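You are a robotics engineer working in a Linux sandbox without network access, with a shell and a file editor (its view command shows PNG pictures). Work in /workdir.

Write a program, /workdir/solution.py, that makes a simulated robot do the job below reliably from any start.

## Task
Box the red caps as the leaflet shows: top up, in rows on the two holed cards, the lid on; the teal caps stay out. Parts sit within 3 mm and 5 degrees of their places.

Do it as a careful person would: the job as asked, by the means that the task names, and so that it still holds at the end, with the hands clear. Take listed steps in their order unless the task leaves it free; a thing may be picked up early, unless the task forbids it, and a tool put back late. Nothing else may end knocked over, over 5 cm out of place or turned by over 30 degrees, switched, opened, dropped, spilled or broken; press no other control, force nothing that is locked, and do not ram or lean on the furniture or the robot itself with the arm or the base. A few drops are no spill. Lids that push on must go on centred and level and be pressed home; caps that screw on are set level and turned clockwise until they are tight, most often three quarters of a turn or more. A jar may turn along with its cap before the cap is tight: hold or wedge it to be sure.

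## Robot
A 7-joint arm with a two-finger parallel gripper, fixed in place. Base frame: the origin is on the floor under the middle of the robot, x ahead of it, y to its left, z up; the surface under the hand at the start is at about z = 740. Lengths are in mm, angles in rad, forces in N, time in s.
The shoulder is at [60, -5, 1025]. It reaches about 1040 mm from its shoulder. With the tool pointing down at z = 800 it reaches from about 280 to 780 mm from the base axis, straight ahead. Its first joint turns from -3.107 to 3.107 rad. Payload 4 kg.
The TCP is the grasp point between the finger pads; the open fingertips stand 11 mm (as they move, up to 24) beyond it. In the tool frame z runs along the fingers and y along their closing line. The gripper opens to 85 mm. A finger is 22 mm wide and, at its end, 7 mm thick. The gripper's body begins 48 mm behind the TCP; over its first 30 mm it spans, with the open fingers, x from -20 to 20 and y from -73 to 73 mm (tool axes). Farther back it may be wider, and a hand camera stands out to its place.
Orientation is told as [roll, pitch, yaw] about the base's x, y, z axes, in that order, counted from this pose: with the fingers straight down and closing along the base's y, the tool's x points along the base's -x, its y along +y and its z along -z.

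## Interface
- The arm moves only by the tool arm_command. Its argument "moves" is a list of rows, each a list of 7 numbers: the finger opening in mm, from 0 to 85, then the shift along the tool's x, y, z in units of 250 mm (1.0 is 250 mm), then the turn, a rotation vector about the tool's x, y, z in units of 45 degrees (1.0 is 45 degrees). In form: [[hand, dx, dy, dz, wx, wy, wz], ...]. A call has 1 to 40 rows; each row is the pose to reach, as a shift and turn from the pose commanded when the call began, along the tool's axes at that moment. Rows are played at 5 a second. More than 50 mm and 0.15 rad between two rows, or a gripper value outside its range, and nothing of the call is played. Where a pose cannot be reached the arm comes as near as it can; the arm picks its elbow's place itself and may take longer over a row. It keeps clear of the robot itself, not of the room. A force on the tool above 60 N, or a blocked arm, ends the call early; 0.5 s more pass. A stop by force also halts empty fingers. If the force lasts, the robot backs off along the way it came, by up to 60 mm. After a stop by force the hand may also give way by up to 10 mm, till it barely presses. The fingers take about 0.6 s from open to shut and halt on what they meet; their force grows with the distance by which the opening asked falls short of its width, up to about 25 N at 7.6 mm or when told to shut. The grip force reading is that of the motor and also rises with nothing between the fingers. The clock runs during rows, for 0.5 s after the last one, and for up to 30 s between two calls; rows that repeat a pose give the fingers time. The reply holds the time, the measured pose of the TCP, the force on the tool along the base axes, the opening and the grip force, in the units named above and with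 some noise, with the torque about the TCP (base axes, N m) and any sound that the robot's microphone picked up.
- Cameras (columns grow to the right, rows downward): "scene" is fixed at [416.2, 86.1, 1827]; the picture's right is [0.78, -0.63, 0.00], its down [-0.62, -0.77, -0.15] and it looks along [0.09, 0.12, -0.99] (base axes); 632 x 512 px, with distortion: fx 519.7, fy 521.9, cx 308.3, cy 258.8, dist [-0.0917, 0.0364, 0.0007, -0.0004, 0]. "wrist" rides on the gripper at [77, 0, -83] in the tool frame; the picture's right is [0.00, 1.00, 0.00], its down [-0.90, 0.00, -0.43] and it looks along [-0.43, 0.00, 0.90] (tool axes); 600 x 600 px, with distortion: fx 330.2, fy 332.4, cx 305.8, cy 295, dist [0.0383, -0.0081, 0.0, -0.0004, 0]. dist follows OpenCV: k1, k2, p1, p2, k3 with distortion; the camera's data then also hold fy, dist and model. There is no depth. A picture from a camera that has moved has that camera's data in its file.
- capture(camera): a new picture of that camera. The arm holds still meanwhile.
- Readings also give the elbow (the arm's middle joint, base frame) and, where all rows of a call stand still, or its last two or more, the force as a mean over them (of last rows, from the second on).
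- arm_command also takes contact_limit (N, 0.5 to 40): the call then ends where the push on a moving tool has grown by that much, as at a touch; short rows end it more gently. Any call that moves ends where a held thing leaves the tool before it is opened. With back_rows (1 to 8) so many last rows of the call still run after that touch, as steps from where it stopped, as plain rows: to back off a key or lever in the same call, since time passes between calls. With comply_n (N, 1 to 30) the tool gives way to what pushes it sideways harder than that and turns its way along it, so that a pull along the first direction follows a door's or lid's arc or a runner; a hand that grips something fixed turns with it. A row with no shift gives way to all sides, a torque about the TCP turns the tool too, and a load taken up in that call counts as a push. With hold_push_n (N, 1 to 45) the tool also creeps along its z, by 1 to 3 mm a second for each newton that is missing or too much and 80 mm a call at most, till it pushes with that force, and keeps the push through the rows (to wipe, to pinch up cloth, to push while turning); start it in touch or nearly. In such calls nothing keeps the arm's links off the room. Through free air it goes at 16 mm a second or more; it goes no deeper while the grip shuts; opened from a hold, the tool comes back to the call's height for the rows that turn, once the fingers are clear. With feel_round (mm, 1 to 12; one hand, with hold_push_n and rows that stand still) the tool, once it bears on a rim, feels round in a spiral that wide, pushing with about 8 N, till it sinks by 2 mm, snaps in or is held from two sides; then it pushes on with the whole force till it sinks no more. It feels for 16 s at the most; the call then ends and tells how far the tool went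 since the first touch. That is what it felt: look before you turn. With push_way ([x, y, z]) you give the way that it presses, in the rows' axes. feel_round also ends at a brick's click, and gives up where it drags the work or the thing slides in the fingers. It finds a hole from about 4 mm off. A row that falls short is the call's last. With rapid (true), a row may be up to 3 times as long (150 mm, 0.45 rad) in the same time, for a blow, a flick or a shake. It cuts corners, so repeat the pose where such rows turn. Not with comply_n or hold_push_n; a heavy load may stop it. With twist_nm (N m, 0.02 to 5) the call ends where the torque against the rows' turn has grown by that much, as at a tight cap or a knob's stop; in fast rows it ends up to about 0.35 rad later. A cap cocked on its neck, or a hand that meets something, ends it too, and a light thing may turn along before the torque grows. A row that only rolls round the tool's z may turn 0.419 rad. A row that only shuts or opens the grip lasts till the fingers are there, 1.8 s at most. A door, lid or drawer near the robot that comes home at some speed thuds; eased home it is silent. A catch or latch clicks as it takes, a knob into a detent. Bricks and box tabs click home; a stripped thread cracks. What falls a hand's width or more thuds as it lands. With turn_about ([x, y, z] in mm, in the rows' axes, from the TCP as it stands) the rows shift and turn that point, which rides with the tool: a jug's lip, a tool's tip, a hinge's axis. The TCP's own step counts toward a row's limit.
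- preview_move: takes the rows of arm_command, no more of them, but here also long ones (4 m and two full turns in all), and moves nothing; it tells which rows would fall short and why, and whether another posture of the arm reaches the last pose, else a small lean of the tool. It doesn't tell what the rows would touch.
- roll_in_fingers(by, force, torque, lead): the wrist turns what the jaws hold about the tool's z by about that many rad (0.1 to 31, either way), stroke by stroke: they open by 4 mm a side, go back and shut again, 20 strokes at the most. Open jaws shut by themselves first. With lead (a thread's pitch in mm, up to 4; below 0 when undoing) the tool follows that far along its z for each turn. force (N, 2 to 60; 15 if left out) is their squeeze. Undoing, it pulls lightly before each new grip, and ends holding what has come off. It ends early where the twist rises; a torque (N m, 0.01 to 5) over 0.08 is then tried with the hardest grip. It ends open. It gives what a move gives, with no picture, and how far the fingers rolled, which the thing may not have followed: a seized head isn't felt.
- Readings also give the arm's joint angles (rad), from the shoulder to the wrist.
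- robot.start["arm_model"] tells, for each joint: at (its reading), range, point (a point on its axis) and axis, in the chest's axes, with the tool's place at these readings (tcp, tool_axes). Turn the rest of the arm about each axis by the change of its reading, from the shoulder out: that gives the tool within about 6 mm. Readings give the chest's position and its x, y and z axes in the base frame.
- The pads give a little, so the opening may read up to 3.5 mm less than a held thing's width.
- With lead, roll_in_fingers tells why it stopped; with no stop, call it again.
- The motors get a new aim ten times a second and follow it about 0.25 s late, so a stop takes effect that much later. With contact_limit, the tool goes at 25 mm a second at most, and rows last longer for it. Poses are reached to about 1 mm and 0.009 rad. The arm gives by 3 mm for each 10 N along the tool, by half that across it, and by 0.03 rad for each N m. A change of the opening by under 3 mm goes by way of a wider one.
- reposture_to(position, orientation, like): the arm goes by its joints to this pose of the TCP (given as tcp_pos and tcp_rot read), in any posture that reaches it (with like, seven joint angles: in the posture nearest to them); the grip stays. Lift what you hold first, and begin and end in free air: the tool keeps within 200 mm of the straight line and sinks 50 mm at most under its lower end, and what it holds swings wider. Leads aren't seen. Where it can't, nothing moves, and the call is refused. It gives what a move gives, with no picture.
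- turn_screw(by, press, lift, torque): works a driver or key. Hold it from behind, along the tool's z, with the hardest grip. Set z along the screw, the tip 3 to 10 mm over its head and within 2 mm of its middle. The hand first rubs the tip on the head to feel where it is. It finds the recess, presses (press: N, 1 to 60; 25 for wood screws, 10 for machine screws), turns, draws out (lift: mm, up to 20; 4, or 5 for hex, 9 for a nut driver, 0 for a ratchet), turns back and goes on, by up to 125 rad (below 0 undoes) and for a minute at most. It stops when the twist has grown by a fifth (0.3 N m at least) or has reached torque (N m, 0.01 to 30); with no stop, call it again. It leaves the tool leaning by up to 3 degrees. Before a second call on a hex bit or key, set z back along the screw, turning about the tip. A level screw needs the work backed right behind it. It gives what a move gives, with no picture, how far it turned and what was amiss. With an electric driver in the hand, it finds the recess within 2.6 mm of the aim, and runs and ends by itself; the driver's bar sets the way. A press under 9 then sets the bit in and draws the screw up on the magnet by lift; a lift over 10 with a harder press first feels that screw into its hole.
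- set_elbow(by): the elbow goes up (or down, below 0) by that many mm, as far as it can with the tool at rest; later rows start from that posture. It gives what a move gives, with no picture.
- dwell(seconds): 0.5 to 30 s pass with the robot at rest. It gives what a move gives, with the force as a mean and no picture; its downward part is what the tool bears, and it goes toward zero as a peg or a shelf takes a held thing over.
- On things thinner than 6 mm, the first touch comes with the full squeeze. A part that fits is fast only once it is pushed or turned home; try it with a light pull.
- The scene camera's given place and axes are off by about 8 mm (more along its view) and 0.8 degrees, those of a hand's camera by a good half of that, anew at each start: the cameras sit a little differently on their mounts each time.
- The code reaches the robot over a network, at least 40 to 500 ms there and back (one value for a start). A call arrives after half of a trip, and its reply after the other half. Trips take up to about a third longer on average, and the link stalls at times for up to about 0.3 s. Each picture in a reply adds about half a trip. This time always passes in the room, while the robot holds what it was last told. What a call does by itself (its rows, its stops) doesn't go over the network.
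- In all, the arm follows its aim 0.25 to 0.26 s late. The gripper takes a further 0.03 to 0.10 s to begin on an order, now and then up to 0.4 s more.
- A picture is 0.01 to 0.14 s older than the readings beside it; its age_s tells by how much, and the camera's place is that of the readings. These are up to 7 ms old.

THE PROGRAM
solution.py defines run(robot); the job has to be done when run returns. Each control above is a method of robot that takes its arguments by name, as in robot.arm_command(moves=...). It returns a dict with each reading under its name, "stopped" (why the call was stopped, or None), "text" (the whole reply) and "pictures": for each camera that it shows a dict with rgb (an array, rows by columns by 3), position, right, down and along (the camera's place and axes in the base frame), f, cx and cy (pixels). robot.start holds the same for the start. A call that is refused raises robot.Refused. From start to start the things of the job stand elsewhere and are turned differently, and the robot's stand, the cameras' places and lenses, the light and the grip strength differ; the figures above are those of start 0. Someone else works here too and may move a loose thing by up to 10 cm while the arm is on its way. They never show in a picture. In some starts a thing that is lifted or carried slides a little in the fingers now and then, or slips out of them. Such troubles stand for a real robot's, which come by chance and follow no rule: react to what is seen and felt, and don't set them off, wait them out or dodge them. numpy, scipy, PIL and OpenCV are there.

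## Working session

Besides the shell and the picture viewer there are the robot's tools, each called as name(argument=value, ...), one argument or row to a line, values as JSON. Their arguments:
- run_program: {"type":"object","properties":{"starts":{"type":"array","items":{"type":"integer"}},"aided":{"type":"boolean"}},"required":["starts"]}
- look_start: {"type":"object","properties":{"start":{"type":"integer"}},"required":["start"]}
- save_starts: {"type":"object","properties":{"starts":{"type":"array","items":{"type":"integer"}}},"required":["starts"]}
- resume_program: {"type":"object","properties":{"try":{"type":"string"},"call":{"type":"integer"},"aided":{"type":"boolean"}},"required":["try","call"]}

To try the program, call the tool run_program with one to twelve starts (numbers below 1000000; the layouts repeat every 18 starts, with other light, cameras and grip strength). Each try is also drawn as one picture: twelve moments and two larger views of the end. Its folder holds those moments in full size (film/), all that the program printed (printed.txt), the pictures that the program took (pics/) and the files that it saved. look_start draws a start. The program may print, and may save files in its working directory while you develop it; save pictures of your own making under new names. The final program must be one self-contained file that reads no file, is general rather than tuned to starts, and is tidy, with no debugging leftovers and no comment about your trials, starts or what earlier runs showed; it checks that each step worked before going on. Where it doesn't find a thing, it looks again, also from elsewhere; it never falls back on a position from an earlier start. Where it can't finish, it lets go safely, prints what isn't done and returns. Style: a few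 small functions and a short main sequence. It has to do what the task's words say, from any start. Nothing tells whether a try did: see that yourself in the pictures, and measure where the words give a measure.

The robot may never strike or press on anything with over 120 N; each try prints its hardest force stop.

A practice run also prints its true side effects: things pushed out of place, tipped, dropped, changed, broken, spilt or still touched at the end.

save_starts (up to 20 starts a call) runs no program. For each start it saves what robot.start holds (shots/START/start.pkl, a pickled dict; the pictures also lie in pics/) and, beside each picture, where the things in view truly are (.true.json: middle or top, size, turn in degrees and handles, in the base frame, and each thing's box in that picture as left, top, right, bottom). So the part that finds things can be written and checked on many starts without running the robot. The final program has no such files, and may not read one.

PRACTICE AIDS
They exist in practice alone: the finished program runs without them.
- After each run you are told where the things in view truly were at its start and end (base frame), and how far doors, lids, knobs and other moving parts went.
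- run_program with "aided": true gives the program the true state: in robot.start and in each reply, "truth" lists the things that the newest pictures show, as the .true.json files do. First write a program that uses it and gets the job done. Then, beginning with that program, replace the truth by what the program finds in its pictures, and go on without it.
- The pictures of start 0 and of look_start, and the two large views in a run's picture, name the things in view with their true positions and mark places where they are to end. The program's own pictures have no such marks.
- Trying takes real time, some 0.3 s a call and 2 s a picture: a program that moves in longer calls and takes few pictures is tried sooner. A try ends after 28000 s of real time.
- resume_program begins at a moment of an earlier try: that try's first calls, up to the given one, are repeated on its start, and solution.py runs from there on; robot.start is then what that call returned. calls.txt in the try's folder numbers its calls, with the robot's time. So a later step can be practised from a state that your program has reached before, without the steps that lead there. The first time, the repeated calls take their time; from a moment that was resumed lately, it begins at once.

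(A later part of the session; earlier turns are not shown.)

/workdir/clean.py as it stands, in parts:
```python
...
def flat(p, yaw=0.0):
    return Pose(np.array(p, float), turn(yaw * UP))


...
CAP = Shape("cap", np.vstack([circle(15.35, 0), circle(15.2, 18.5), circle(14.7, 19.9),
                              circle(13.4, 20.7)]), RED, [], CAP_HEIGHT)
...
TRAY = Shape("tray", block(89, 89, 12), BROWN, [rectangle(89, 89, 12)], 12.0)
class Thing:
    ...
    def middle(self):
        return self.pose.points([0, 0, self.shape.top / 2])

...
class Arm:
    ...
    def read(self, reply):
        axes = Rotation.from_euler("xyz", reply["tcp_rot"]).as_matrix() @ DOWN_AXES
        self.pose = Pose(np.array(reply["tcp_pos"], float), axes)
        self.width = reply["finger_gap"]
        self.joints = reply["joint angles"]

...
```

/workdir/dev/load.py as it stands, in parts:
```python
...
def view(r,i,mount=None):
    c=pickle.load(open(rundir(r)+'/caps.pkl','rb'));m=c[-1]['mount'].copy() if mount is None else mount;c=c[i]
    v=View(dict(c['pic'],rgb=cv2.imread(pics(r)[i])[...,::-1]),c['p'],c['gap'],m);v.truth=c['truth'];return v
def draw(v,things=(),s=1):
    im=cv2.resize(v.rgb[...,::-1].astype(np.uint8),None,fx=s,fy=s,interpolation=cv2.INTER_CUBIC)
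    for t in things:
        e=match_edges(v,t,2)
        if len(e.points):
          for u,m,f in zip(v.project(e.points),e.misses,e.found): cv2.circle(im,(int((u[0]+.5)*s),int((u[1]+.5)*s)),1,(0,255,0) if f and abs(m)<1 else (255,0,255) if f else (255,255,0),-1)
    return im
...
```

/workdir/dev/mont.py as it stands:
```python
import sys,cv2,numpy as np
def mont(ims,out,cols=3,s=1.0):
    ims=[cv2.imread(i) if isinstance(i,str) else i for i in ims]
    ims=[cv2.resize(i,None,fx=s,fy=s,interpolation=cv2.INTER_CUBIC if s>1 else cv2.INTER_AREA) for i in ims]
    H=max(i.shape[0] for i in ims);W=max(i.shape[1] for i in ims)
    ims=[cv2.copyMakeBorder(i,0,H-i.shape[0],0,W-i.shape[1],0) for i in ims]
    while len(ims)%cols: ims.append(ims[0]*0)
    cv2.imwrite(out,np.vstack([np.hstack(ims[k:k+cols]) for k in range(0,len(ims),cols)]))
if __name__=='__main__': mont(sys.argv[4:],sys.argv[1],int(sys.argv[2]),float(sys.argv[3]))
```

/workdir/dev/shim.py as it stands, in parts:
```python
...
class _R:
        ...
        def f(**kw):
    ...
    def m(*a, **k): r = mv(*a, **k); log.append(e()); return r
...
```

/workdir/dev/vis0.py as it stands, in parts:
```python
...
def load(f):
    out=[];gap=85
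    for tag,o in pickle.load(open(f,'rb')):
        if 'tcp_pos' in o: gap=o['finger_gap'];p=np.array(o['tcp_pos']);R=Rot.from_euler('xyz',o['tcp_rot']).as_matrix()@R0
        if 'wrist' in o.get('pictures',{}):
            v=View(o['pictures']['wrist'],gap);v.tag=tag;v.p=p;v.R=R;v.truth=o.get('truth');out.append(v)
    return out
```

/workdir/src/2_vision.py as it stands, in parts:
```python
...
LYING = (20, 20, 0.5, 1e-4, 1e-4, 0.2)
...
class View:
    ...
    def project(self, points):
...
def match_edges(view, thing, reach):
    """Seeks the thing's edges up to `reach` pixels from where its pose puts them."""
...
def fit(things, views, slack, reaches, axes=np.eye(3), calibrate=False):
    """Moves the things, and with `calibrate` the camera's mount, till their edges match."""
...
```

```bash
cd /workdir; for s in 6 12 16; do echo "=== $s"; grep -n -B7 -A12 -m1 "raised" runs/009_start$s/dbg.txt | cut -c1-190; done; echo === 11; grep -n -E "raised|look_again|REPOSTURE|put_down|true tilted" runs/009_start11/dbg.txt | cut -c1-160 | head -50
```

```text
=== 6
120-[184 350s] measure_grip cap ag 0.72 [ 0.  -0.2 36.1] r[-180.    -0.1   85.2]
121-[186 353s]   settle 0.6 0 [-0.3 -0.2  0.2][ 0 -2 -2] > [-0.3 -0.2  0.2][ 0 -2 -2]
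122-[188 357s]   settle 0.6 1 [-0.6  0.  -0.4][ 0 -2 -2] > [-0.5  0.  -0.2][ 0 -2 -2]
123-[189 359s] set_down False err [ 0.4 -0.4 -4.3] cap
124-[192 363s]   pic 28 [547.8 112.1 848. ] q [ 0.3  0.7  0.1  1.6 -0.1  0.9  1.3]
125-[192 363s] refit carton True ag 0.99 [573.2 120.1 739.5] r[  0.    0.  -94.7] true [573.0, 120.0, 767.0] -95.0 tilt 0
126-[192 363s] refit card True ag 0.87 [572.3 119.1 743.9] r[  0.1   0.1 -94.7] true [572.0, 119.0, 755.0] -95.0 tilt 0
127:[192 363s] measure_grip raised Trouble('a cap does not sit right in the fingers')
128-[192 363s] fill_card raised Trouble('a cap does not sit right in the fingers')
129-[194 370s]   STOP stopped in row 10: the force on the tool changed by as much as was ask [420.1, 120.0, 772.2] F [0.1, -0.4, 0.4] gap 29.7
130-[195 372s] put_down at [420.1 120.  772.2] lean -0
131-[200 382s]   pic 29 [ 460.1 -118.2 1089.4] q [ 0.2  0.2  0.6  1.5 -0.1  1.3 -0.1]
132-[203 387s]   pic 30 [ 606.3  -93.  1080.2] q [-0.2  0.5  0.2  1.1 -0.4  1.5  1.3]
133-[206 391s]   pic 31 [ 594.2  327.2 1075.9] q [ 0.9  0.7  0.6  0.8 -0.1  1.5 -0.9]
134-[209 396s]   pic 32 [ 441.5  358.1 1086.4] q [ 0.9  0.4  0.3  1.2 -0.1  1.4  0. ]
135-[209 396s] refit carton True ag 0.96 [573.3 120.3 739.6] r[  0.    0.  -94.6] true [573.0, 120.0, 767.0] -95.0 tilt 0
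136-[209 396s] relocate_carton True carton mid [573.3 120.3 766.6] tilt 0 axis -145 yaw -95 true [573.0, 120.0, 767.0] -95.0 tilt 0
137-[212 400s]   pic 33 [572.8 119.6 927.7] q [ 0.2  0.6  0.1  1.4 -0.3  1.1  1.7]
138-[215 405s]   pic 34 [598.7 125.8 926.7] q [ 0.5  0.7  0.5  1.3 -0.3  1.2  0.2]
139-[218 410s]   pic 35 [573.8 120.7 928.7] q [ 0.9  0.8  1.   1.4 -0.4  1.2 -1.1]
=== 12
308-[429 717s]   pic 64 [577.4 147.7 879.4] q [ 0.1  0.7 -0.3  1.4  0.3  1.1  1.1]
309-[429 717s] refit carton True ag 0.99 [574.6 183.2 739.5] r[  0.   -0.  -87.5] true [575.0, 183.0, 767.0] -88.0 tilt 0
310-[429 717s] TOPS 2 (-0.5,0.7;0.82) (-1.3,0.6;0.89) (-1.4,0.9;0.92) (-1.3,-0.5;0.90) (-0.7,0.6;0.89) (-1.1,0.2;0.95) (-1.7,1.1;0.85) (-2.1,0.3;0.71) card [-0.9  0.2 28.3]
311-[429 717s] fill_card done
312-[433 724s]   pic 65 [737.5 170.2 841.4] q [ 0.3  1.1  0.1  0.6 -0.   1.4 -0.2]
313-[433 724s] refit lid False ag 0.29 [737.1 171.  739.8] r[-0.  -0.  90.6]
314-[433 724s] refit lid False ag 0.29 [737.1 171.  739.8] r[-0.  -0.  90.6]
315:[433 724s] close_lid raised Trouble('the lid is not where it was')
316-[437 730s]   pic 66 [ 460.5  -55.5 1089.8] q [ 0.1  0.1  0.2  1.6  0.   1.3 -0.4]
317-[440 734s]   pic 67 [ 606.8  -30.3 1080.8] q [-0.2  0.5 -0.   1.1 -0.2  1.4  1.1]
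318-[443 739s]   pic 68 [ 594.   391.  1080.3] q [ 0.8  0.8  0.3  0.5  0.   1.6 -1. ]
319-[446 743s]   pic 69 [ 440.9  419.3 1089.9] q [ 0.8  0.5 -0.   1.   0.   1.4 -0.1]
320-[446 743s] refit carton True ag 1.00 [574.7 183.7 739.8] r[  0.   -0.  -87.5] true [575.0, 183.0, 767.0] -88.0 tilt 0
321-[446 743s] relocate_carton True carton mid [574.7 183.7 766.8] tilt 0 axis 106 yaw -88 true [575.0, 183.0, 767.0] -88.0 tilt 0
322-[449 747s]   pic 70 [575.4 181.  931.6] q [ 0.1  0.7 -0.3  1.3 -0.   1.1  1.5]
323-[452 752s]   pic 71 [600.  192.1 927.4] q [ 0.4  0.7  0.2  1.2 -0.1  1.2  0.1]
324-[455 756s]   pic 72 [574.4 183.9 930.9] q [ 0.8  0.7  0.6  1.4 -0.2  1.1 -1.3]
325-[455 756s] refit carton True ag 1.00 [574.5 183.5 739.4] r[  0.   -0.  -87.5] true [575.0, 183.0, 767.0] -88.0 tilt 0
326-[455 756s] relocate_carton True carton mid [574.5 183.5 766.4] tilt 0 axis 108 yaw -88 true [575.0, 183.0, 767.0] -88.0 tilt 0
327-[455 756s] refit lid False ag 0.27 [737.1 171.  739.8] r[-0.  -0.  90.6]
=== 16
152-[234 476s]   pic 34 [569.3 194.7 879.7] q [ 0.4  0.7 -0.   1.4  0.   1.1  1.1]
153-[234 476s] refit carton True ag 1.00 [574.2 229.9 739.9] r[  0.    0.  -94.5] true [574.0, 230.0, 767.0] -95.0 tilt 0
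154-[234 476s] TOPS 1 (0.1,0.5;0.92) (-0.9,0.2;0.89) (-0.3,0.3;0.97) (-0.3,0.1;0.94) (-0.1,0.6;0.95) (-0.3,0.8;1.00) (0.5,0.3;1.00) (-0.2,1.0;0.81) card [-0.3  0.3  4.5]
155-[234 476s] fill_card done
156-[238 484s]   pic 35 [749.6 443.9 830.8] q [ 0.8  1.2  0.6  0.6 -0.2  1.  -0.7]
157-[238 484s] refit card True ag 0.99 [756.9 445.  740.6] r[-0. -0. 88.] true [757.0, 445.0, 752.0] -92.0 tilt 0
158-[239 488s]   settle 1.0 0 [-0.4 -0.1 -0.2][-2  4  2] > [-0.4 -0.1 -0.2][-2  4  2]
159:[243 495s] close_on raised Trouble('a card could not be picked up')
160-[243 495s] lay_card raised Trouble('a card could not be picked up')
161-[247 503s]   pic 36 [ 458.8   -6.2 1089.9] q [ 0.7  0.2  0.8  1.6 -0.1  1.3 -0.4]
162-[250 508s]   pic 37 [ 606.5   16.7 1079.6] q [ 0.2  0.5  0.5  1.2 -0.4  1.4  1.2]
163-[251 513s]   KEY out of reach, approached as far as the arm can row 12 (row 12: joint 4 at its end (1 is at the shoulder); short by 7.0 mm and 0.017 rad)
164-[253 514s]   pic 38 [ 595.9  432.7 1076.3] q [ 0.8  1.1  0.8  0.  -0.5  1.9 -1. ]
165-[257 521s]   pic 39 [ 440.8  469.3 1086.4] q [ 1.1  0.7  0.6  0.9 -0.3  1.5 -0. ]
166-[257 521s] refit carton True ag 0.98 [574.3 229.9 740.1] r[  0.    0.  -94.5] true [574.0, 230.0, 767.0] -95.0 tilt 0
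167-[257 521s] relocate_carton True carton mid [574.3 229.9 767.1] tilt 0 axis -158 yaw -94 true [574.0, 230.0, 767.0] -95.0 tilt 0
168-[260 527s]   pic 40 [572.9 227.2 931.4] q [ 0.4  0.7  0.2  1.3 -0.4  1.2  1.7]
169-[263 532s]   pic 41 [597.8 239.  927.9] q [ 0.7  0.8  0.7  1.1 -0.5  1.3  0.3]
170-[266 538s]   pic 42 [573.  229.  930.8] q [ 1.   0.9  1.1  1.3 -0.6  1.3 -1. ]
171-[266 538s] refit carton True ag 1.00 [574.2 229.8 739.8] r[  0.    0.  -94.5] true [574.0, 230.0, 767.0] -95.0 tilt 0
=== 11
1:[1 7s]   REPOSTURE from [ 1.   0.3 -0.   1.4  0.   1.4  2.1]
103:[161 312s] measure_grip raised Trouble('a cap does not sit right in the fingers')
104:[161 312s] fill_card raised Trouble('a cap does not sit right in the fingers')
106:[165 326s] put_down at [419.5 161.7 772.7] lean -0
120:[187 360s] look_again caps 11 + 4 others 3
124:    true tilted []
136:[201 404s] measure_grip raised Trouble('a cap does not sit right in the fingers')
137:[201 404s] fill_card raised Trouble('a cap does not sit right in the fingers')
139:[205 417s] put_down at [421.4 160.  777.5] lean 0
144:[215 435s] look_again raised Refused('it found no way there; nothing moved')
145:[215 435s] recover raised Refused('it found no way there; nothing moved')
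159:[237 469s] look_again caps 11 + 4 others 3
163:    true tilted []
220:[314 616s] measure_grip raised Trouble('a cap does not sit right in the fingers')
221:[314 616s] fill_card raised Trouble('a cap does not sit right in the fingers')
223:[318 630s] put_down at [419.4 146.9 772.5] lean 0
228:[328 648s] look_again raised Refused('it found no way there; nothing moved')
229:[328 648s] recover raised Refused('it found no way there; nothing moved')
243:[350 682s] look_again caps 8 + 7 others 4
247:    true tilted []
349:[509 958s] put_down at [407.6 447.  771.2] lean 10
371:[546 1019s] put_down at [407.7 475.5 774.7] lean 17
392:[577 1073s] put_down at [412.  471.5 773.6] lean 30
408:[602 1111s] fill_card raised Trouble('no more red caps can be found')
413:[613 1132s] look_again raised Refused('it found no way there; nothing moved')
414:[613 1132s] recover raised Refused('it found no way there; nothing moved')
427:[635 1166s] look_again caps 0 + 7 others 3
430:    true tilted []
435:[639 1192s] fill_card raised Trouble('no more red caps can be found')
440:[650 1212s] look_again raised Refused('it found no way there; nothing moved')
441:[650 1212s] recover raised Refused('it found no way there; nothing moved')
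454:[672 1246s] look_again caps 0 + 7 others 3
457:    true tilted []
462:[676 1274s] fill_card raised Trouble('no more red caps can be found')
467:[687 1294s] look_again raised Refused('it found no way there; nothing moved')
468:[687 1294s] recover raised Refused('it found no way there; nothing moved')
481:[709 1329s] look_again caps 0 + 7 others 4
484:    true tilted []
489:[713 1361s] fill_card raised Trouble('no more red caps can be found')
494:[724 1381s] look_again raised Refused('it found no way there; nothing moved')
495:[724 1381s] recover raised Refused('it found no way there; nothing moved')
508:[746 1415s] look_again caps 0 + 7 others 3
511:    true tilted []
516:[750 1442s] fill_card raised Trouble('no more red caps can be found')
521:[761 1462s] look_again raised Refused('it found no way there; nothing moved')
522:[761 1462s] recover raised Refused('it found no way there; nothing moved')
535:[783 1497s] look_again caps 0 + 7 others 4
538:    true tilted []
543:[787 1516s] fill_card raised Trouble('no more red caps can be found')
548:[798 1537s] look_again raised Refused('it found no way there; nothing moved')
```

```bash
cd /workdir && sed -n 112,120p runs/009_start6/dbg.txt | cut -c1-170; echo; sed -n '90,103p;125,136p;207,220p' runs/009_start11/dbg.txt | cut -c1-170; echo; sed -n 239,244p runs/009_start16/calls.txt | cut -c1-300; sed -n 172,200p runs/009_start16/dbg.txt | cut -c1-170;  sed -n 328,350p runs/009_start12/dbg.txt | cut -c1-170
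```

```text
[174 334s] TOPS 1 (1.5,0.6;0.76) (1.8,0.0;0.89) (1.8,-0.9;0.95) (1.3,-0.8;0.90) (1.7,-0.5;0.94) card [ 1.  -1.   4.5]
[178 339s]   pic 26 [568.  -15.1 828.5] q [ 0.   0.7  0.1  1.6 -0.1  0.8  1.6]
[178 339s] refit cap True ag 0.84 [567.  -16.9 741.6] r[ 0.  0. -0.] true [567.0, -16.0, 754.0] -154.0 tilt 0
[179 342s]   settle 1.0 0 [ 0.6  0.1 -0.8][ 0 -2 -2] > [ 0.6  0.1 -0.8][ 0 -2 -2]
[181 346s] close_on cap at [566.8 -17.9 739.9] err [0.5 0.4 0.6] w 30.5 head 85 lean 0
[184 350s]   pic 27 [545.6 113.1 848.9] q [ 0.3  0.7  0.1  1.6 -0.1  0.9  1.3]
[184 350s] refit carton True ag 0.97 [573.1 120.2 739.3] r[  0.    0.  -94.7] true [573.0, 120.0, 767.0] -95.0 tilt 0
[184 350s] refit card True ag 0.86 [572.3 119.2 743.8] r[  0.1   0.1 -94.6] true [572.0, 119.0, 756.0] -95.0 tilt 0
[184 350s] measure_grip cap ag 0.72 [ 0.  -0.2 36.1] r[-180.    -0.1   85.2]

[146 288s]   STOP stopped in row 6: the force on the tool changed by as much as was aske [605.1, 125.0, 782.4] F [0.2, -0.2, -1.2] gap 29.7
[147 290s]   settle 0.7 1 [-1.  -0.7 -0.6][ 0 -2  0] > [ 0.  -0.6 -0.7][ 0 -2 -2]
[147 290s] set_down True err [ 0.  -0.6 -0.3] cap
[151 294s]   pic 22 [577.  144.9 879.7] q [ 0.4  0.7  0.1  1.4 -0.1  1.   1.5]
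[151 294s] refit carton True ag 1.00 [571.6 176.8 739.8] r[  0.    0.  -80.7] true [572.0, 177.0, 767.0] -81.0 tilt 0
[151 294s] TOPS 1 (-0.4,0.3;0.92) (-1.3,-0.9;0.77) (0.1,-0.7;0.94) (0.1,-0.5;0.94) card [-0.3 -0.1  4.6]
[155 301s]   pic 23 [585.9 425.9 828.5] q [ 0.7  1.1  0.2  0.8 -0.1  1.3  1.1]
[155 301s] refit cap True ag 0.99 [583.9 422.9 742. ] r[ 0. -0. -0.] true [584.0, 424.0, 754.0] -169.0 tilt 0
[156 304s]   settle 1.0 0 [ 0.2  0.4 -0.9][ 0 -2 -2] > [ 0.2  0.4 -0.9][ 0 -2 -2]
[158 307s] close_on cap at [584.  421.9 740.2] err [1.3 1.2 0.9] w 30.4 head 99 lean 0
[161 312s]   pic 24 [547.6 163.9 848.1] q [ 0.4  0.7  0.1  1.6 -0.1  0.9  1.5]
[161 312s] refit carton True ag 0.96 [571.6 177.  739.8] r[  0.    0.  -80.7] true [572.0, 177.0, 767.0] -81.0 tilt 0
[161 312s] refit card True ag 0.90 [571.3 177.2 744.4] r[  0.    0.2 -80.8] true [572.0, 177.0, 756.0] -81.0 tilt 0
[161 312s] measure_grip raised Trouble('a cap does not sit right in the fingers')
[187 360s] recover done
[191 387s]   pic 32 [577.2 143.2 881.1] q [ 0.5  0.7  0.4  1.4 -0.3  1.1  1.7]
[191 387s] refit carton True ag 1.00 [571.6 176.9 739.8] r[  0.    0.  -80.7] true [572.0, 177.0, 767.0] -81.0 tilt 0
[191 387s] TOPS 1 (-0.4,0.3;0.85) (-1.2,-0.8;0.73) (0.1,-0.8;0.94) (0.2,-0.4;0.90) card [-0.3 -0.2  4.6]
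[195 394s]   pic 33 [419.1 160.8 825.8] q [ 0.7  0.5  0.4  2.  -0.3  0.7  1.6]
[195 394s] refit cap True ag 1.00 [419.8 160.2 739.9] r[ 0. -0. -0.] true [420.0, 161.0, 750.0] 27.0 tilt 0
[196 396s]   settle 1.0 0 [0.6 0.3 0.5][ 2  0 -2] > [0.6 0.3 0.5][ 2  0 -2]
[198 400s] close_on cap at [419.8 160.4 740.2] err [-0.9  1.2 -0.7] w 29.5 head 99 lean 0
[201 404s]   pic 34 [546.3 161.1 847.7] q [ 0.6  0.7  0.4  1.6 -0.3  0.9  1.7]
[201 404s] refit carton True ag 0.96 [571.4 176.9 739.8] r[  0.    0.  -80.7] true [572.0, 177.0, 767.0] -81.0 tilt 0
[201 404s] refit card True ag 0.90 [571.2 177.1 744.4] r[  0.    0.2 -80.8] true [572.0, 177.0, 756.0] -81.0 tilt 0
[201 404s] measure_grip raised Trouble('a cap does not sit right in the fingers')
[299 592s]   settle 0.6 0 [-0.3  0.2  0.8][ 0 -2  0] > [-0.3  0.2  0.8][ 0 -2  0]
[300 594s]   STOP stopped in row 6: the force on the tool changed by as much as was aske [547.9, 154.8, 782.5] F [0.2, -0.3, 0.9] gap 29.2
[300 594s] set_down True err [-0.8  0.1 -0.2] cap
[304 598s]   pic 53 [576.3 141.8 877.9] q [ 0.6  0.7  0.6  1.4 -0.5  1.1  1.8]
[304 598s] refit carton True ag 1.00 [570.2 176.4 739.5] r[  0.    0.  -80.7] true [570.0, 177.0, 767.0] -81.0 tilt 0
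[304 598s] TOPS 1 (-0.6,0.8;0.95) (-1.4,-0.3;0.81) (-0.2,-0.3;0.95) (-0.2,0.1;0.95) (-0.6,1.0;1.00) (-0.9,0.6;0.95) (-1.1,-0.4;0.98) card [-0.3 -0.2  4.6]
[308 605s]   pic 54 [525.8 445.2 831.7] q [ 1.   1.   0.6  1.  -0.5  1.3  1.2]
[308 605s] refit cap True ag 0.96 [524.1 444.7 741.8] r[-0. -0.  0.] true [524.0, 446.0, 754.0] -90.0 tilt 0
[309 608s]   settle 1.0 0 [ 0.1 -0.4 -0.8][-2  1  1] > [ 0.1 -0.4 -0.8][-2  1  1]
[311 611s] close_on cap at [524.1 444.  740.2] err [1.4 0.6 0.7] w 30.0 head 99 lean 0
[314 616s]   pic 55 [554.3 118.2 849.6] q [ 0.6  0.7  0.6  1.6 -0.5  1.   1.9]
[314 616s] refit carton True ag 0.95 [569.8 177.  739.8] r[  0.    0.  -80.7] true [570.0, 177.0, 767.0] -81.0 tilt 0
[314 616s] refit card True ag 0.91 [569.8 177.3 744.4] r[  0.    0.2 -80.8] true [570.0, 177.0, 756.0] -81.0 tilt 0
[314 616s] measure_grip raised Trouble('a cap does not sit right in the fingers')

239 487.7 s arm_command
240 489.6 s arm_command
241 491.3 s arm_command
242 492.9 s arm_command
243 494.9 s arm_command
244 497.0 s arm_command
[266 538s] relocate_carton True carton mid [574.2 229.8 766.8] tilt 0 axis -159 yaw -95 true [574.0, 230.0, 767.0] -95.0 tilt 0
[266 538s] refit card False ag 0.45 [756.9 445.  740.6] r[-0. -0. 88.]
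[266 538s] refit card False ag 0.45 [756.9 445.  740.6] r[-0. -0. 88.]
[266 538s] refit card True ag 0.97 [759.7 475.6 740.5] r[-0.   0.  88.1] true [759.0, 475.0, 752.0] -92.0 tilt 0
[266 538s] refit lid True ag 0.95 [744.5 236.8 740.4] r[-0.   0.  95.4]
[266 538s] look_again caps 8 + 8 others 4
    carton mid [574.2 229.8 766.8] tilt 0 axis -159 yaw -95 true [574.0, 230.0, 767.0] -95.0 tilt 0
    lid mid [744.5 236.8 749.9] tilt 0 axis 169 yaw 95
    card mid [759.7 475.6 743.5] tilt 0 axis 114 yaw 88 true [759.0, 475.0, 752.0] -92.0 tilt 0
    true tilted []
[266 538s] recover done
[270 569s]   pic 43 [750.6 473.9 831. ] q [ 0.9  1.3  0.9  0.6 -0.5  1.  -0.7]
[270 569s] refit card True ag 0.99 [759.2 475.7 740.6] r[-0.   0.  88.1] true [759.0, 475.0, 752.0] -92.0 tilt 0
[272 574s]   settle 1.0 1 [-0.6 -3.3 -0.3][-2 -1 -4] > [-0.6 -0.   0.1][-2 -1 -4]
[274 577s] close_on card at [759.2 475.7 740.6] err [-0.2 -0.6  0. ] w 4.2 head -2 lean 34
[277 584s]   pic 44 [498.  233.5 844.4] q [ 1.3  0.7  0.8  2.1 -0.5  0.1 -0.3]
[277 584s] refit carton True ag 0.95 [574.  229.6 739.8] r[  0.    0.  -94.5] true [574.0, 230.0, 767.0] -95.0 tilt 0
[277 584s] measure_grip card ag 0.97 [-13.    0.1  33.9] r[-146.2    0.1  -89.9]
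[280 589s]   settle 0.6 1 [-1.9 -2.4 -0.5][-5  5 -3] > [ 0.5 -0.  -0.2][ 4  1 -3]
[281 591s]   settle 0.6 0 [ 0.5 -0.  -0.2][ 4  1 -4] > [ 0.5 -0.  -0.2][ 4  1 -4]
[282 593s]   STOP stopped in row 6: the force on the tool changed by as much as was aske [567.0, 230.2, 802.8] F [0.3, -0.2, 1.1] gap 4.2
[283 595s]   settle 0.7 1 [ 1.  -0.2 -0.6][ 3 -1 -4] > [0.2 0.4 0.7][ 4  1 -4]
[283 595s] set_down True err [0.2 0.4 0.8] card
[287 603s]   pic 45 [570.9 194.8 880.7] q [ 0.3  0.7 -0.1  1.4  0.1  1.1  1.1]
[287 603s] refit carton True ag 1.00 [574.3 229.8 739.8] r[  0.    0.  -94.5] true [574.0, 230.0, 767.0] -95.0 tilt 0
[287 603s] refit card True ag 0.97 [574.4 230.  767.9] r[-0.  -0.1 85.3] true [574.0, 230.0, 779.0] -95.0 tilt 0
[287 603s] misplaced 0.5 card [-0.3  0.1 28.1] r[ -0.   -0.1 179.8]
[287 603s] lay_card done
[291 610s]   pic 46 [616.2 -42.2 831.8] q [-0.1  0.8 -0.1  1.4  0.1  1.   1.5]
[455 756s] refit lid False ag 0.29 [737.1 171.  739.8] r[-0.  -0.  90.6]
[455 756s] refit lid True ag 0.94 [745.1 107.  740. ] r[-0.  -0.  91.7]
[455 756s] look_again caps 0 + 8 others 4
    carton mid [574.5 183.5 766.4] tilt 0 axis 108 yaw -88 true [575.0, 183.0, 767.0] -88.0 tilt 0
    lid mid [745.1 107.  749.5] tilt 0 axis -108 yaw 92
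    true tilted []
[455 756s] recover done
[459 784s]   pic 73 [746.  107.4 841.3] q [ 0.2  1.1  0.2  0.6 -0.2  1.4 -0.1]
[459 784s] refit lid True ag 0.81 [744.7 107.  739.6] r[-0.  -0.  91.7]
[460 787s]   settle 1.0 0 [0.6 0.1 0. ][ 5  3 -3] > [0.6 0.1 0. ][ 5  3 -3]
[462 790s] close_on lid at [744.7 107.  739.6] err [-0.4  0.3 -0.1] w 4.2 head 2 lean 0
[465 794s]   pic 74 [525.5 180.8 855.4] q [ 0.5  0.7  0.2  1.6 -0.2  0.9 -0.2]
[465 794s] refit carton True ag 0.92 [574.6 183.3 739.5] r[  0.   -0.  -87.5] true [575.0, 183.0, 767.0] -88.0 tilt 0
[465 794s] measure_grip lid ag 0.80 [ 0.1  0.1 46. ] r[179.9  -0.1 -90.1]
[468 799s]   settle 0.6 1 [ 0.5 -0.7 -0.9][ 4  2 -1] > [-0.2  0.  -0.4][ 4  2 -1]
[470 802s]   settle 0.6 1 [-0.6 -1.   0.4][ 4  2 -1] > [ 0.3  0.  -0.5][ 4  2 -1]
[471 803s]   STOP stopped in row 6: the force on the tool changed by as much as was aske [575.2, 183.6, 823.7] F [-0.1, -0.6, 0.3] gap 4.2
[471 803s] set_down True err [ 0.6  0.2 -0.7] lid
[476 813s]   pic 75 [575.  156.2 903.7] q [ 0.2  0.7 -0.2  1.4  0.1  1.1  1.2]
[476 813s] refit lid True ag 1.00 [575.7 184.1 777.9] r[-0.1 -0.1 92.4]
[476 813s] misplaced 1.3 lid [-0.7  1.2 38.4] r[ -0.1  -0.1 179.9]
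[476 813s] close_lid done
[476 813s] real 1070
```

```bash
cd /workdir && cat > /tmp/b.py <<'E'
exec(open('/workdir/dev/load.py').read())
vs=[view((9,11),i) for i in range(5)]
c=Thing(CAP,flat([680,-211,740]))
print([v.project(c.middle()) for v in vs])
mont([draw(v,[c]) for v in vs],'v/a.png',3)
E
python3 /tmp/b.py; head -14 runs/009_start11/dbg.txt | cut -c1-170
```

```text
[array([512.65, 220.35]), array([291.96, -23.91]), array([407.2 , 305.71]), array([726.21,  16.38]), array([728.57, 374.02])]
[1 7s]   REPOSTURE from [ 1.   0.3 -0.   1.4  0.   1.4  2.1]
[3 8s]   pic 0 [ 562.    72.8 1137.9] q [ 0.2  0.2  0.1  1.3 -0.   1.3  0. ]
[7 13s]   pic 1 [ 460.7 -108.9 1088. ] q [-0.   0.2  0.3  1.5 -0.   1.3 -0.2]
[10 18s]   pic 2 [ 606.7  -85.2 1079.6] q [-0.3  0.5  0.   1.1 -0.2  1.4  1.2]
[13 22s]   pic 3 [ 595.3  334.1 1079.9] q [ 0.9  0.7  0.5  0.8 -0.1  1.5 -0.9]
[16 27s]   pic 4 [ 439.7  364.  1086.9] q [ 0.9  0.4  0.2  1.2 -0.1  1.4 -0. ]
[19 58s]   pic 5 [575.2 146.3 891.6] q [ 0.3  0.7 -0.   1.4  0.   1.1  1.5]
[22 61s]   pic 6 [584.5  96.6 859.6] q [-0.3  0.9 -0.3  1.4 -0.4  1.1  2. ]
[26 70s]   pic 7 [556.4 203.6 895.8] q [ 0.9  0.8  0.9  1.4 -0.6  1.2 -1. ]
[26 70s] survey mount [-1.1  5.6  3.3] [-8.5  5.7 -0. ] table 740.2 caps 16 others 3
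    carton mid [571.1 177.1 766.8] tilt 0 axis -165 yaw -81 true [571.0, 177.0, 767.0] -81.0 tilt 0
    lid mid [738.  180.8 749.5] tilt 0 axis 154 yaw 90
    card mid [753.8 392.8 743.6] tilt 0 axis -51 yaw 90 true [754.0, 392.0, 752.0] -90.0 tilt 0
    card mid [757.  -34.5 743.3] tilt 0 axis 175 yaw 92 true [757.0, -35.0, 752.0] -88.0 tilt 0
```

View /workdir/v/a.png

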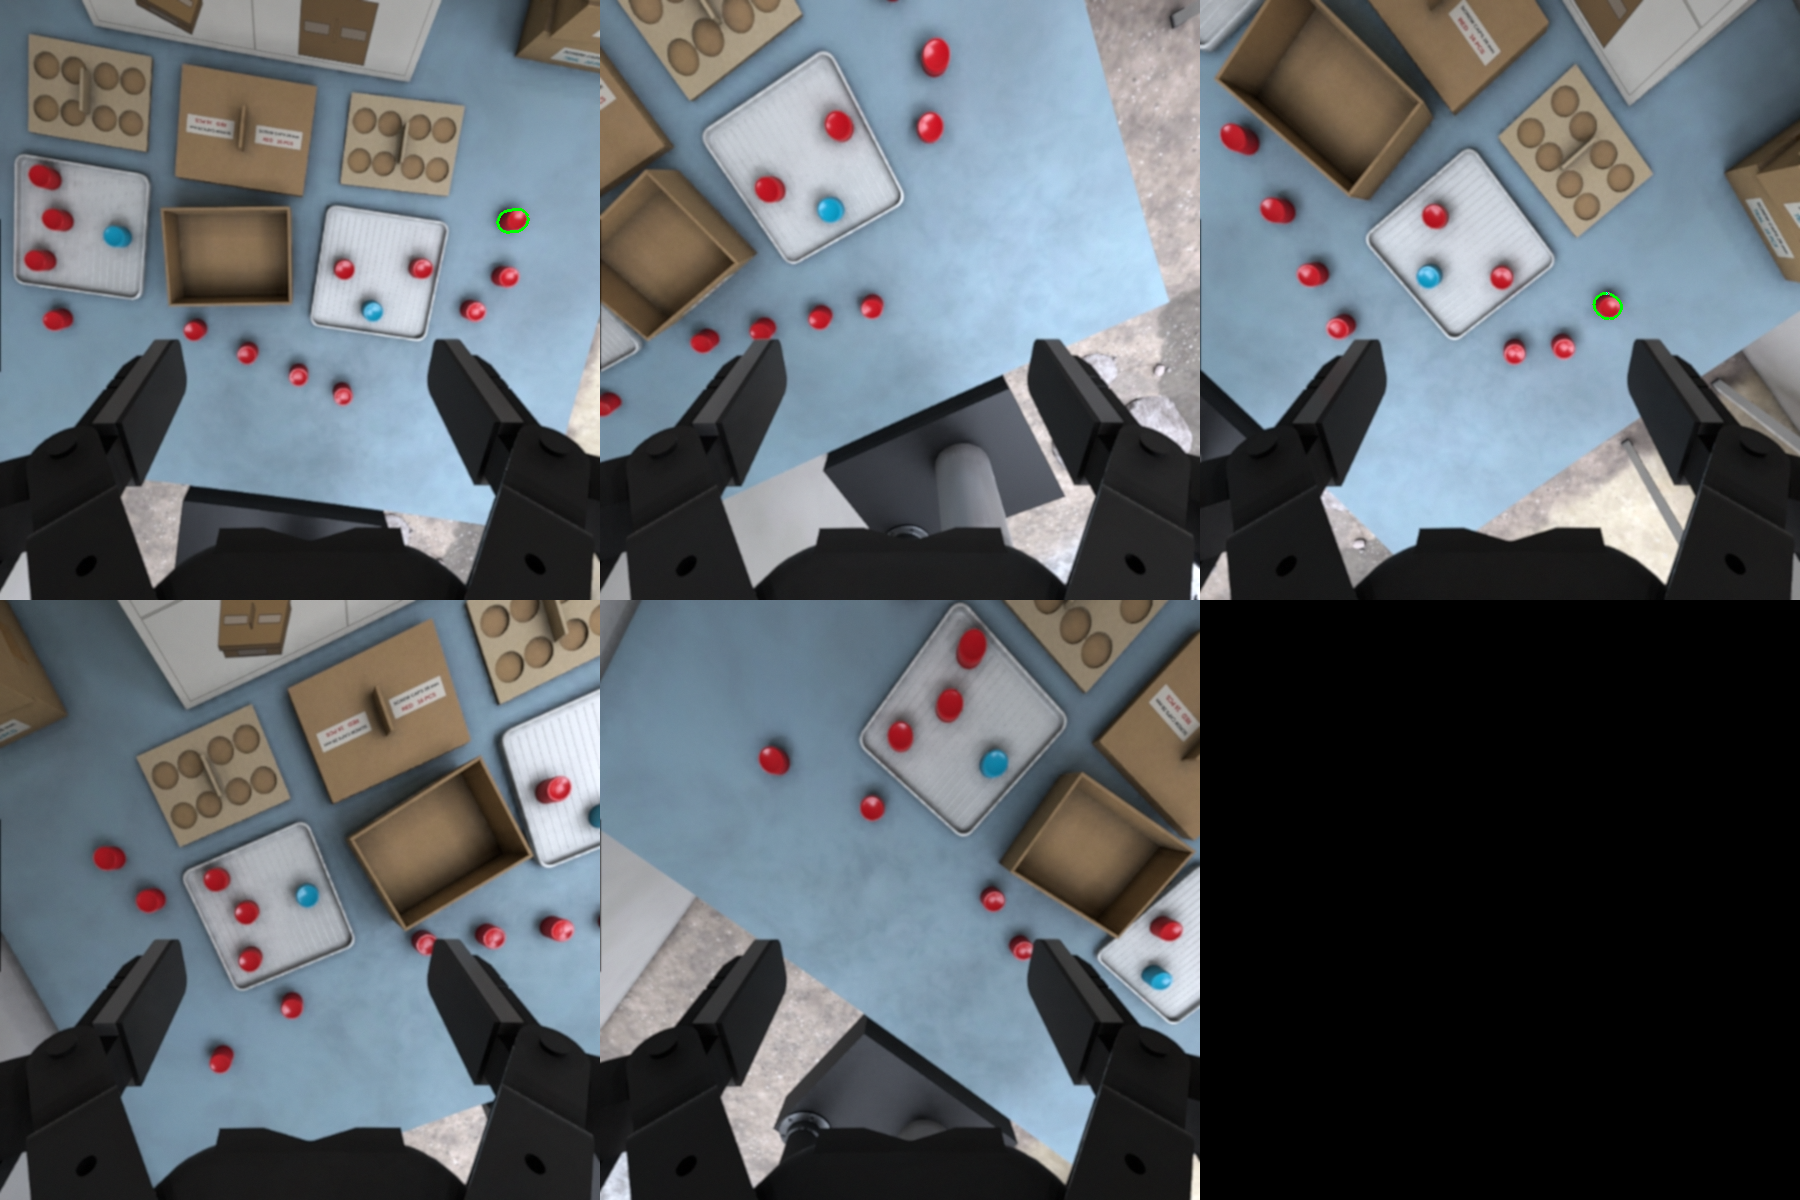

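```bash
cd /workdir && cat > /tmp/b.py <<'E'
exec(open('/workdir/dev/load.py').read())
for r in [(9,6),(9,10),(9,11),(9,12),(9,13),(9,14),(9,16),(9,17),(7,4),(7,8),(7,15)]:
    vs=[view(r,i) for i in range(8)]
    T=[x['centre'] for v in vs for x in v.truth if 'tray' in x['name']]
    T=sorted(set(map(tuple,T)))
    o=[]
    for c in T:
        t=Thing(TRAY,flat([c[0],c[1],740]));fit([t],vs,LYING,(5,3,2))
        e=[match_edges(v,t,2) for v in vs];g=np.concatenate([x.found&(abs(x.misses)<1) for x in e]);l=np.concatenate([x.on_loop for x in e]);m=np.concatenate([x.misses for x in e]);f=np.concatenate([x.found for x in e])
        o.append(f"{t.pose.p} loop {g[l].mean():.2f} ({np.median(m[l&f]):.1f}) outline {g[~l].mean():.2f} ({np.median(m[~l&f]):.1f}) found {f[~l].mean():.2f}")
    print(r,*o,sep=' | ')
mont([draw(view((9,s),0)) for s in (6,10,12,13,14,16,17)]+[draw(view((7,s),0)) for s in (4,8,15,5,9)],'v/a.png',4)
im=cv2.imread('v/a.png');cv2.imwrite('v/a.png',cv2.resize(im,None,fx=.6,fy=.6))
E
python3 /tmp/b.py
```

```text
(9, 6)
(9, 10)
(9, 11)
(9, 12)
(9, 13)
(9, 14)
(9, 16)
(9, 17)
(7, 4)
(7, 8)
(7, 15)
```

View /workdir/v/a.png

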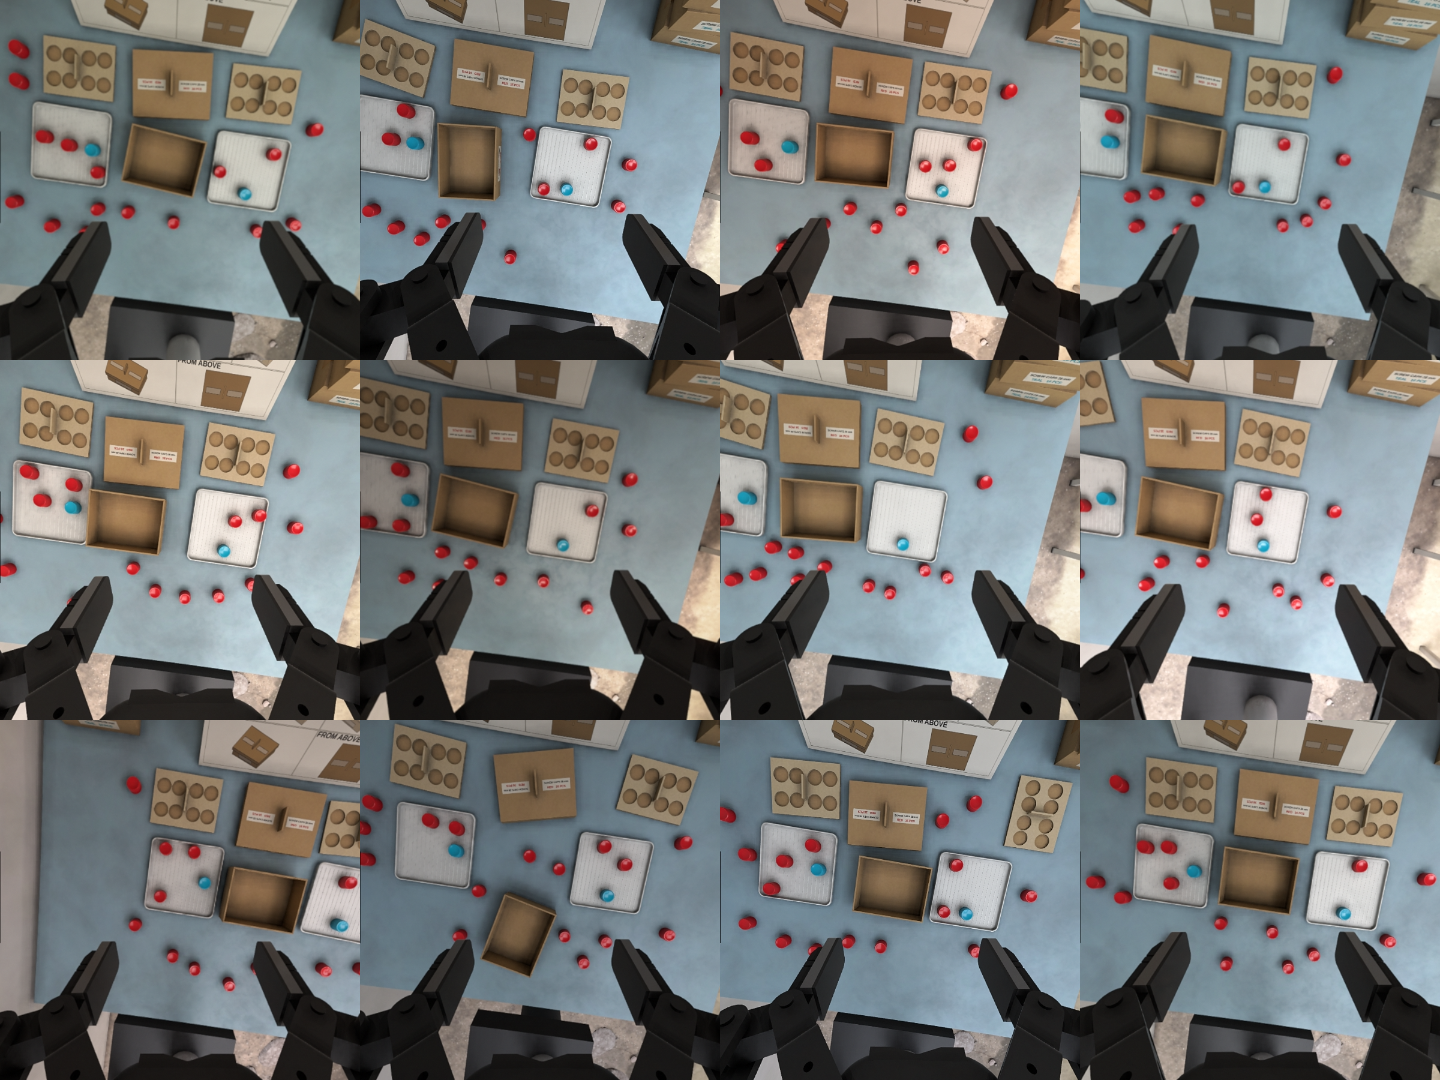

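```bash
cd /workdir && cat > /tmp/b.py <<'E'
exec(open('/workdir/dev/load.py').read())
ims=[]
for r,ys in [((9,6),(-85,345)),((9,10),(15,445)),((9,11),(-35,395)),((9,12),(-35,395)),((9,13),(65,495)),((9,14),(-35,395)),((9,16),(15,445)),((9,17),(65,495))]:
    vs=[view(r,i) for i in range(8)]
    o=[]
    for y in ys:
        t=Thing(TRAY,flat([575,y,740]));fit([t],vs,LYING,(5,3,2))
        e=[match_edges(v,t,2) for v in vs];g=np.concatenate([x.found&(abs(x.misses)<1) for x in e]);l=np.concatenate([x.on_loop for x in e]);m=np.concatenate([x.misses for x in e]);f=np.concatenate([x.found for x in e])
        o.append(f"{t.pose.p} loop {g[l].mean():.2f} ({np.median(m[l&f]):.1f}) outline {g[~l].mean():.2f} ({np.median(m[~l&f]):.1f}) found {f[~l].mean():.2f}")
    print(r,*o,sep=' | ')
    if r[1] in (11,13): ims.append(draw(vs[3],[t],3)[500:1400,300:1300])
mont(ims,'v/a.png',2)
E
python3 /tmp/b.py; grep -h "survey" runs/009*/dbg.txt | cut -c1-120
```

```text
(9, 6) | [574.92 -84.92 739.86] loop 0.82 (0.1) outline 0.64 (0.1) found 0.78 | [574.91 344.96 739.81] loop 0.72 (0.2) outline 0.57 (0.0) found 0.82
(9, 10) | [574.7   15.14 739.27] loop 0.85 (-0.1) outline 0.71 (-0.1) found 0.77 | [575.03 445.21 739.36] loop 0.89 (-0.1) outline 0.63 (-0.0) found 0.73
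(9, 11) | [574.89 -34.69 740.09] loop 0.88 (0.1) outline 0.53 (0.1) found 0.76 | [574.78 395.11 739.96] loop 0.89 (0.2) outline 0.53 (0.1) found 0.77
(9, 12) | [574.94 -34.6  739.55] loop 0.84 (-0.0) outline 0.70 (0.0) found 0.80 | [574.97 395.33 739.72] loop 0.90 (-0.0) outline 0.67 (0.1) found 0.79
(9, 13) | [574.97  64.62 739.68] loop 0.83 (0.0) outline 0.57 (0.1) found 0.74 | [574.88 494.55 739.45] loop 0.89 (0.1) outline 0.50 (0.1) found 0.79
(9, 14) | [574.92 -35.78 739.68] loop 0.89 (-0.1) outline 0.68 (-0.1) found 0.85 | [575.17 394.28 738.6 ] loop 0.73 (-0.1) outline 0.64 (0.1) found 0.72
(9, 16) | [574.88  15.01 739.92] loop 0.88 (0.1) outline 0.68 (0.2) found 0.78 | [574.94 445.08 740.1 ] loop 0.88 (0.1) outline 0.65 (0.2) found 0.74
(9, 17) | [574.95  64.42 740.18] loop 0.83 (-0.1) outline 0.73 (0.0) found 0.80 | [575.01 494.68 739.95] loop 0.89 (0.0) outline 0.65 (0.1) found 0.78
[26 79s] survey mount [-5.8  1.2 -1. ] [ 6.4 -0.7 -7.9] table 739.9 caps 16 others 4
[26 70s] survey mount [-1.1  5.6  3.3] [-8.5  5.7 -0. ] table 740.2 caps 16 others 3
[26 67s] survey mount [ 1.5 -1.7  0.7] [-1.3  7.1  3.8] table 739.9 caps 16 others 4
[26 76s] survey mount [-3.1 -5.6 -1.1] [-0.6  2.6  2.6] table 739.8 caps 16 others 4
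[26 78s] survey mount [ 1.2 -0.5 -1.4] [ 2.7  1.3 10.6] table 739.4 caps 16 others 4
[26 78s] survey mount [ 1.3  1.  -2.2] [-9.7  3.1  4.2] table 740.2 caps 16 others 4
[26 73s] survey mount [2.  3.4 0.9] [ 4.4  0.  -1.7] table 740.6 caps 16 others 4
[26 73s] survey mount [-0.5 -2.7  6.3] [-2.2 -2.6  4. ] table 739.9 caps 16 others 4
```

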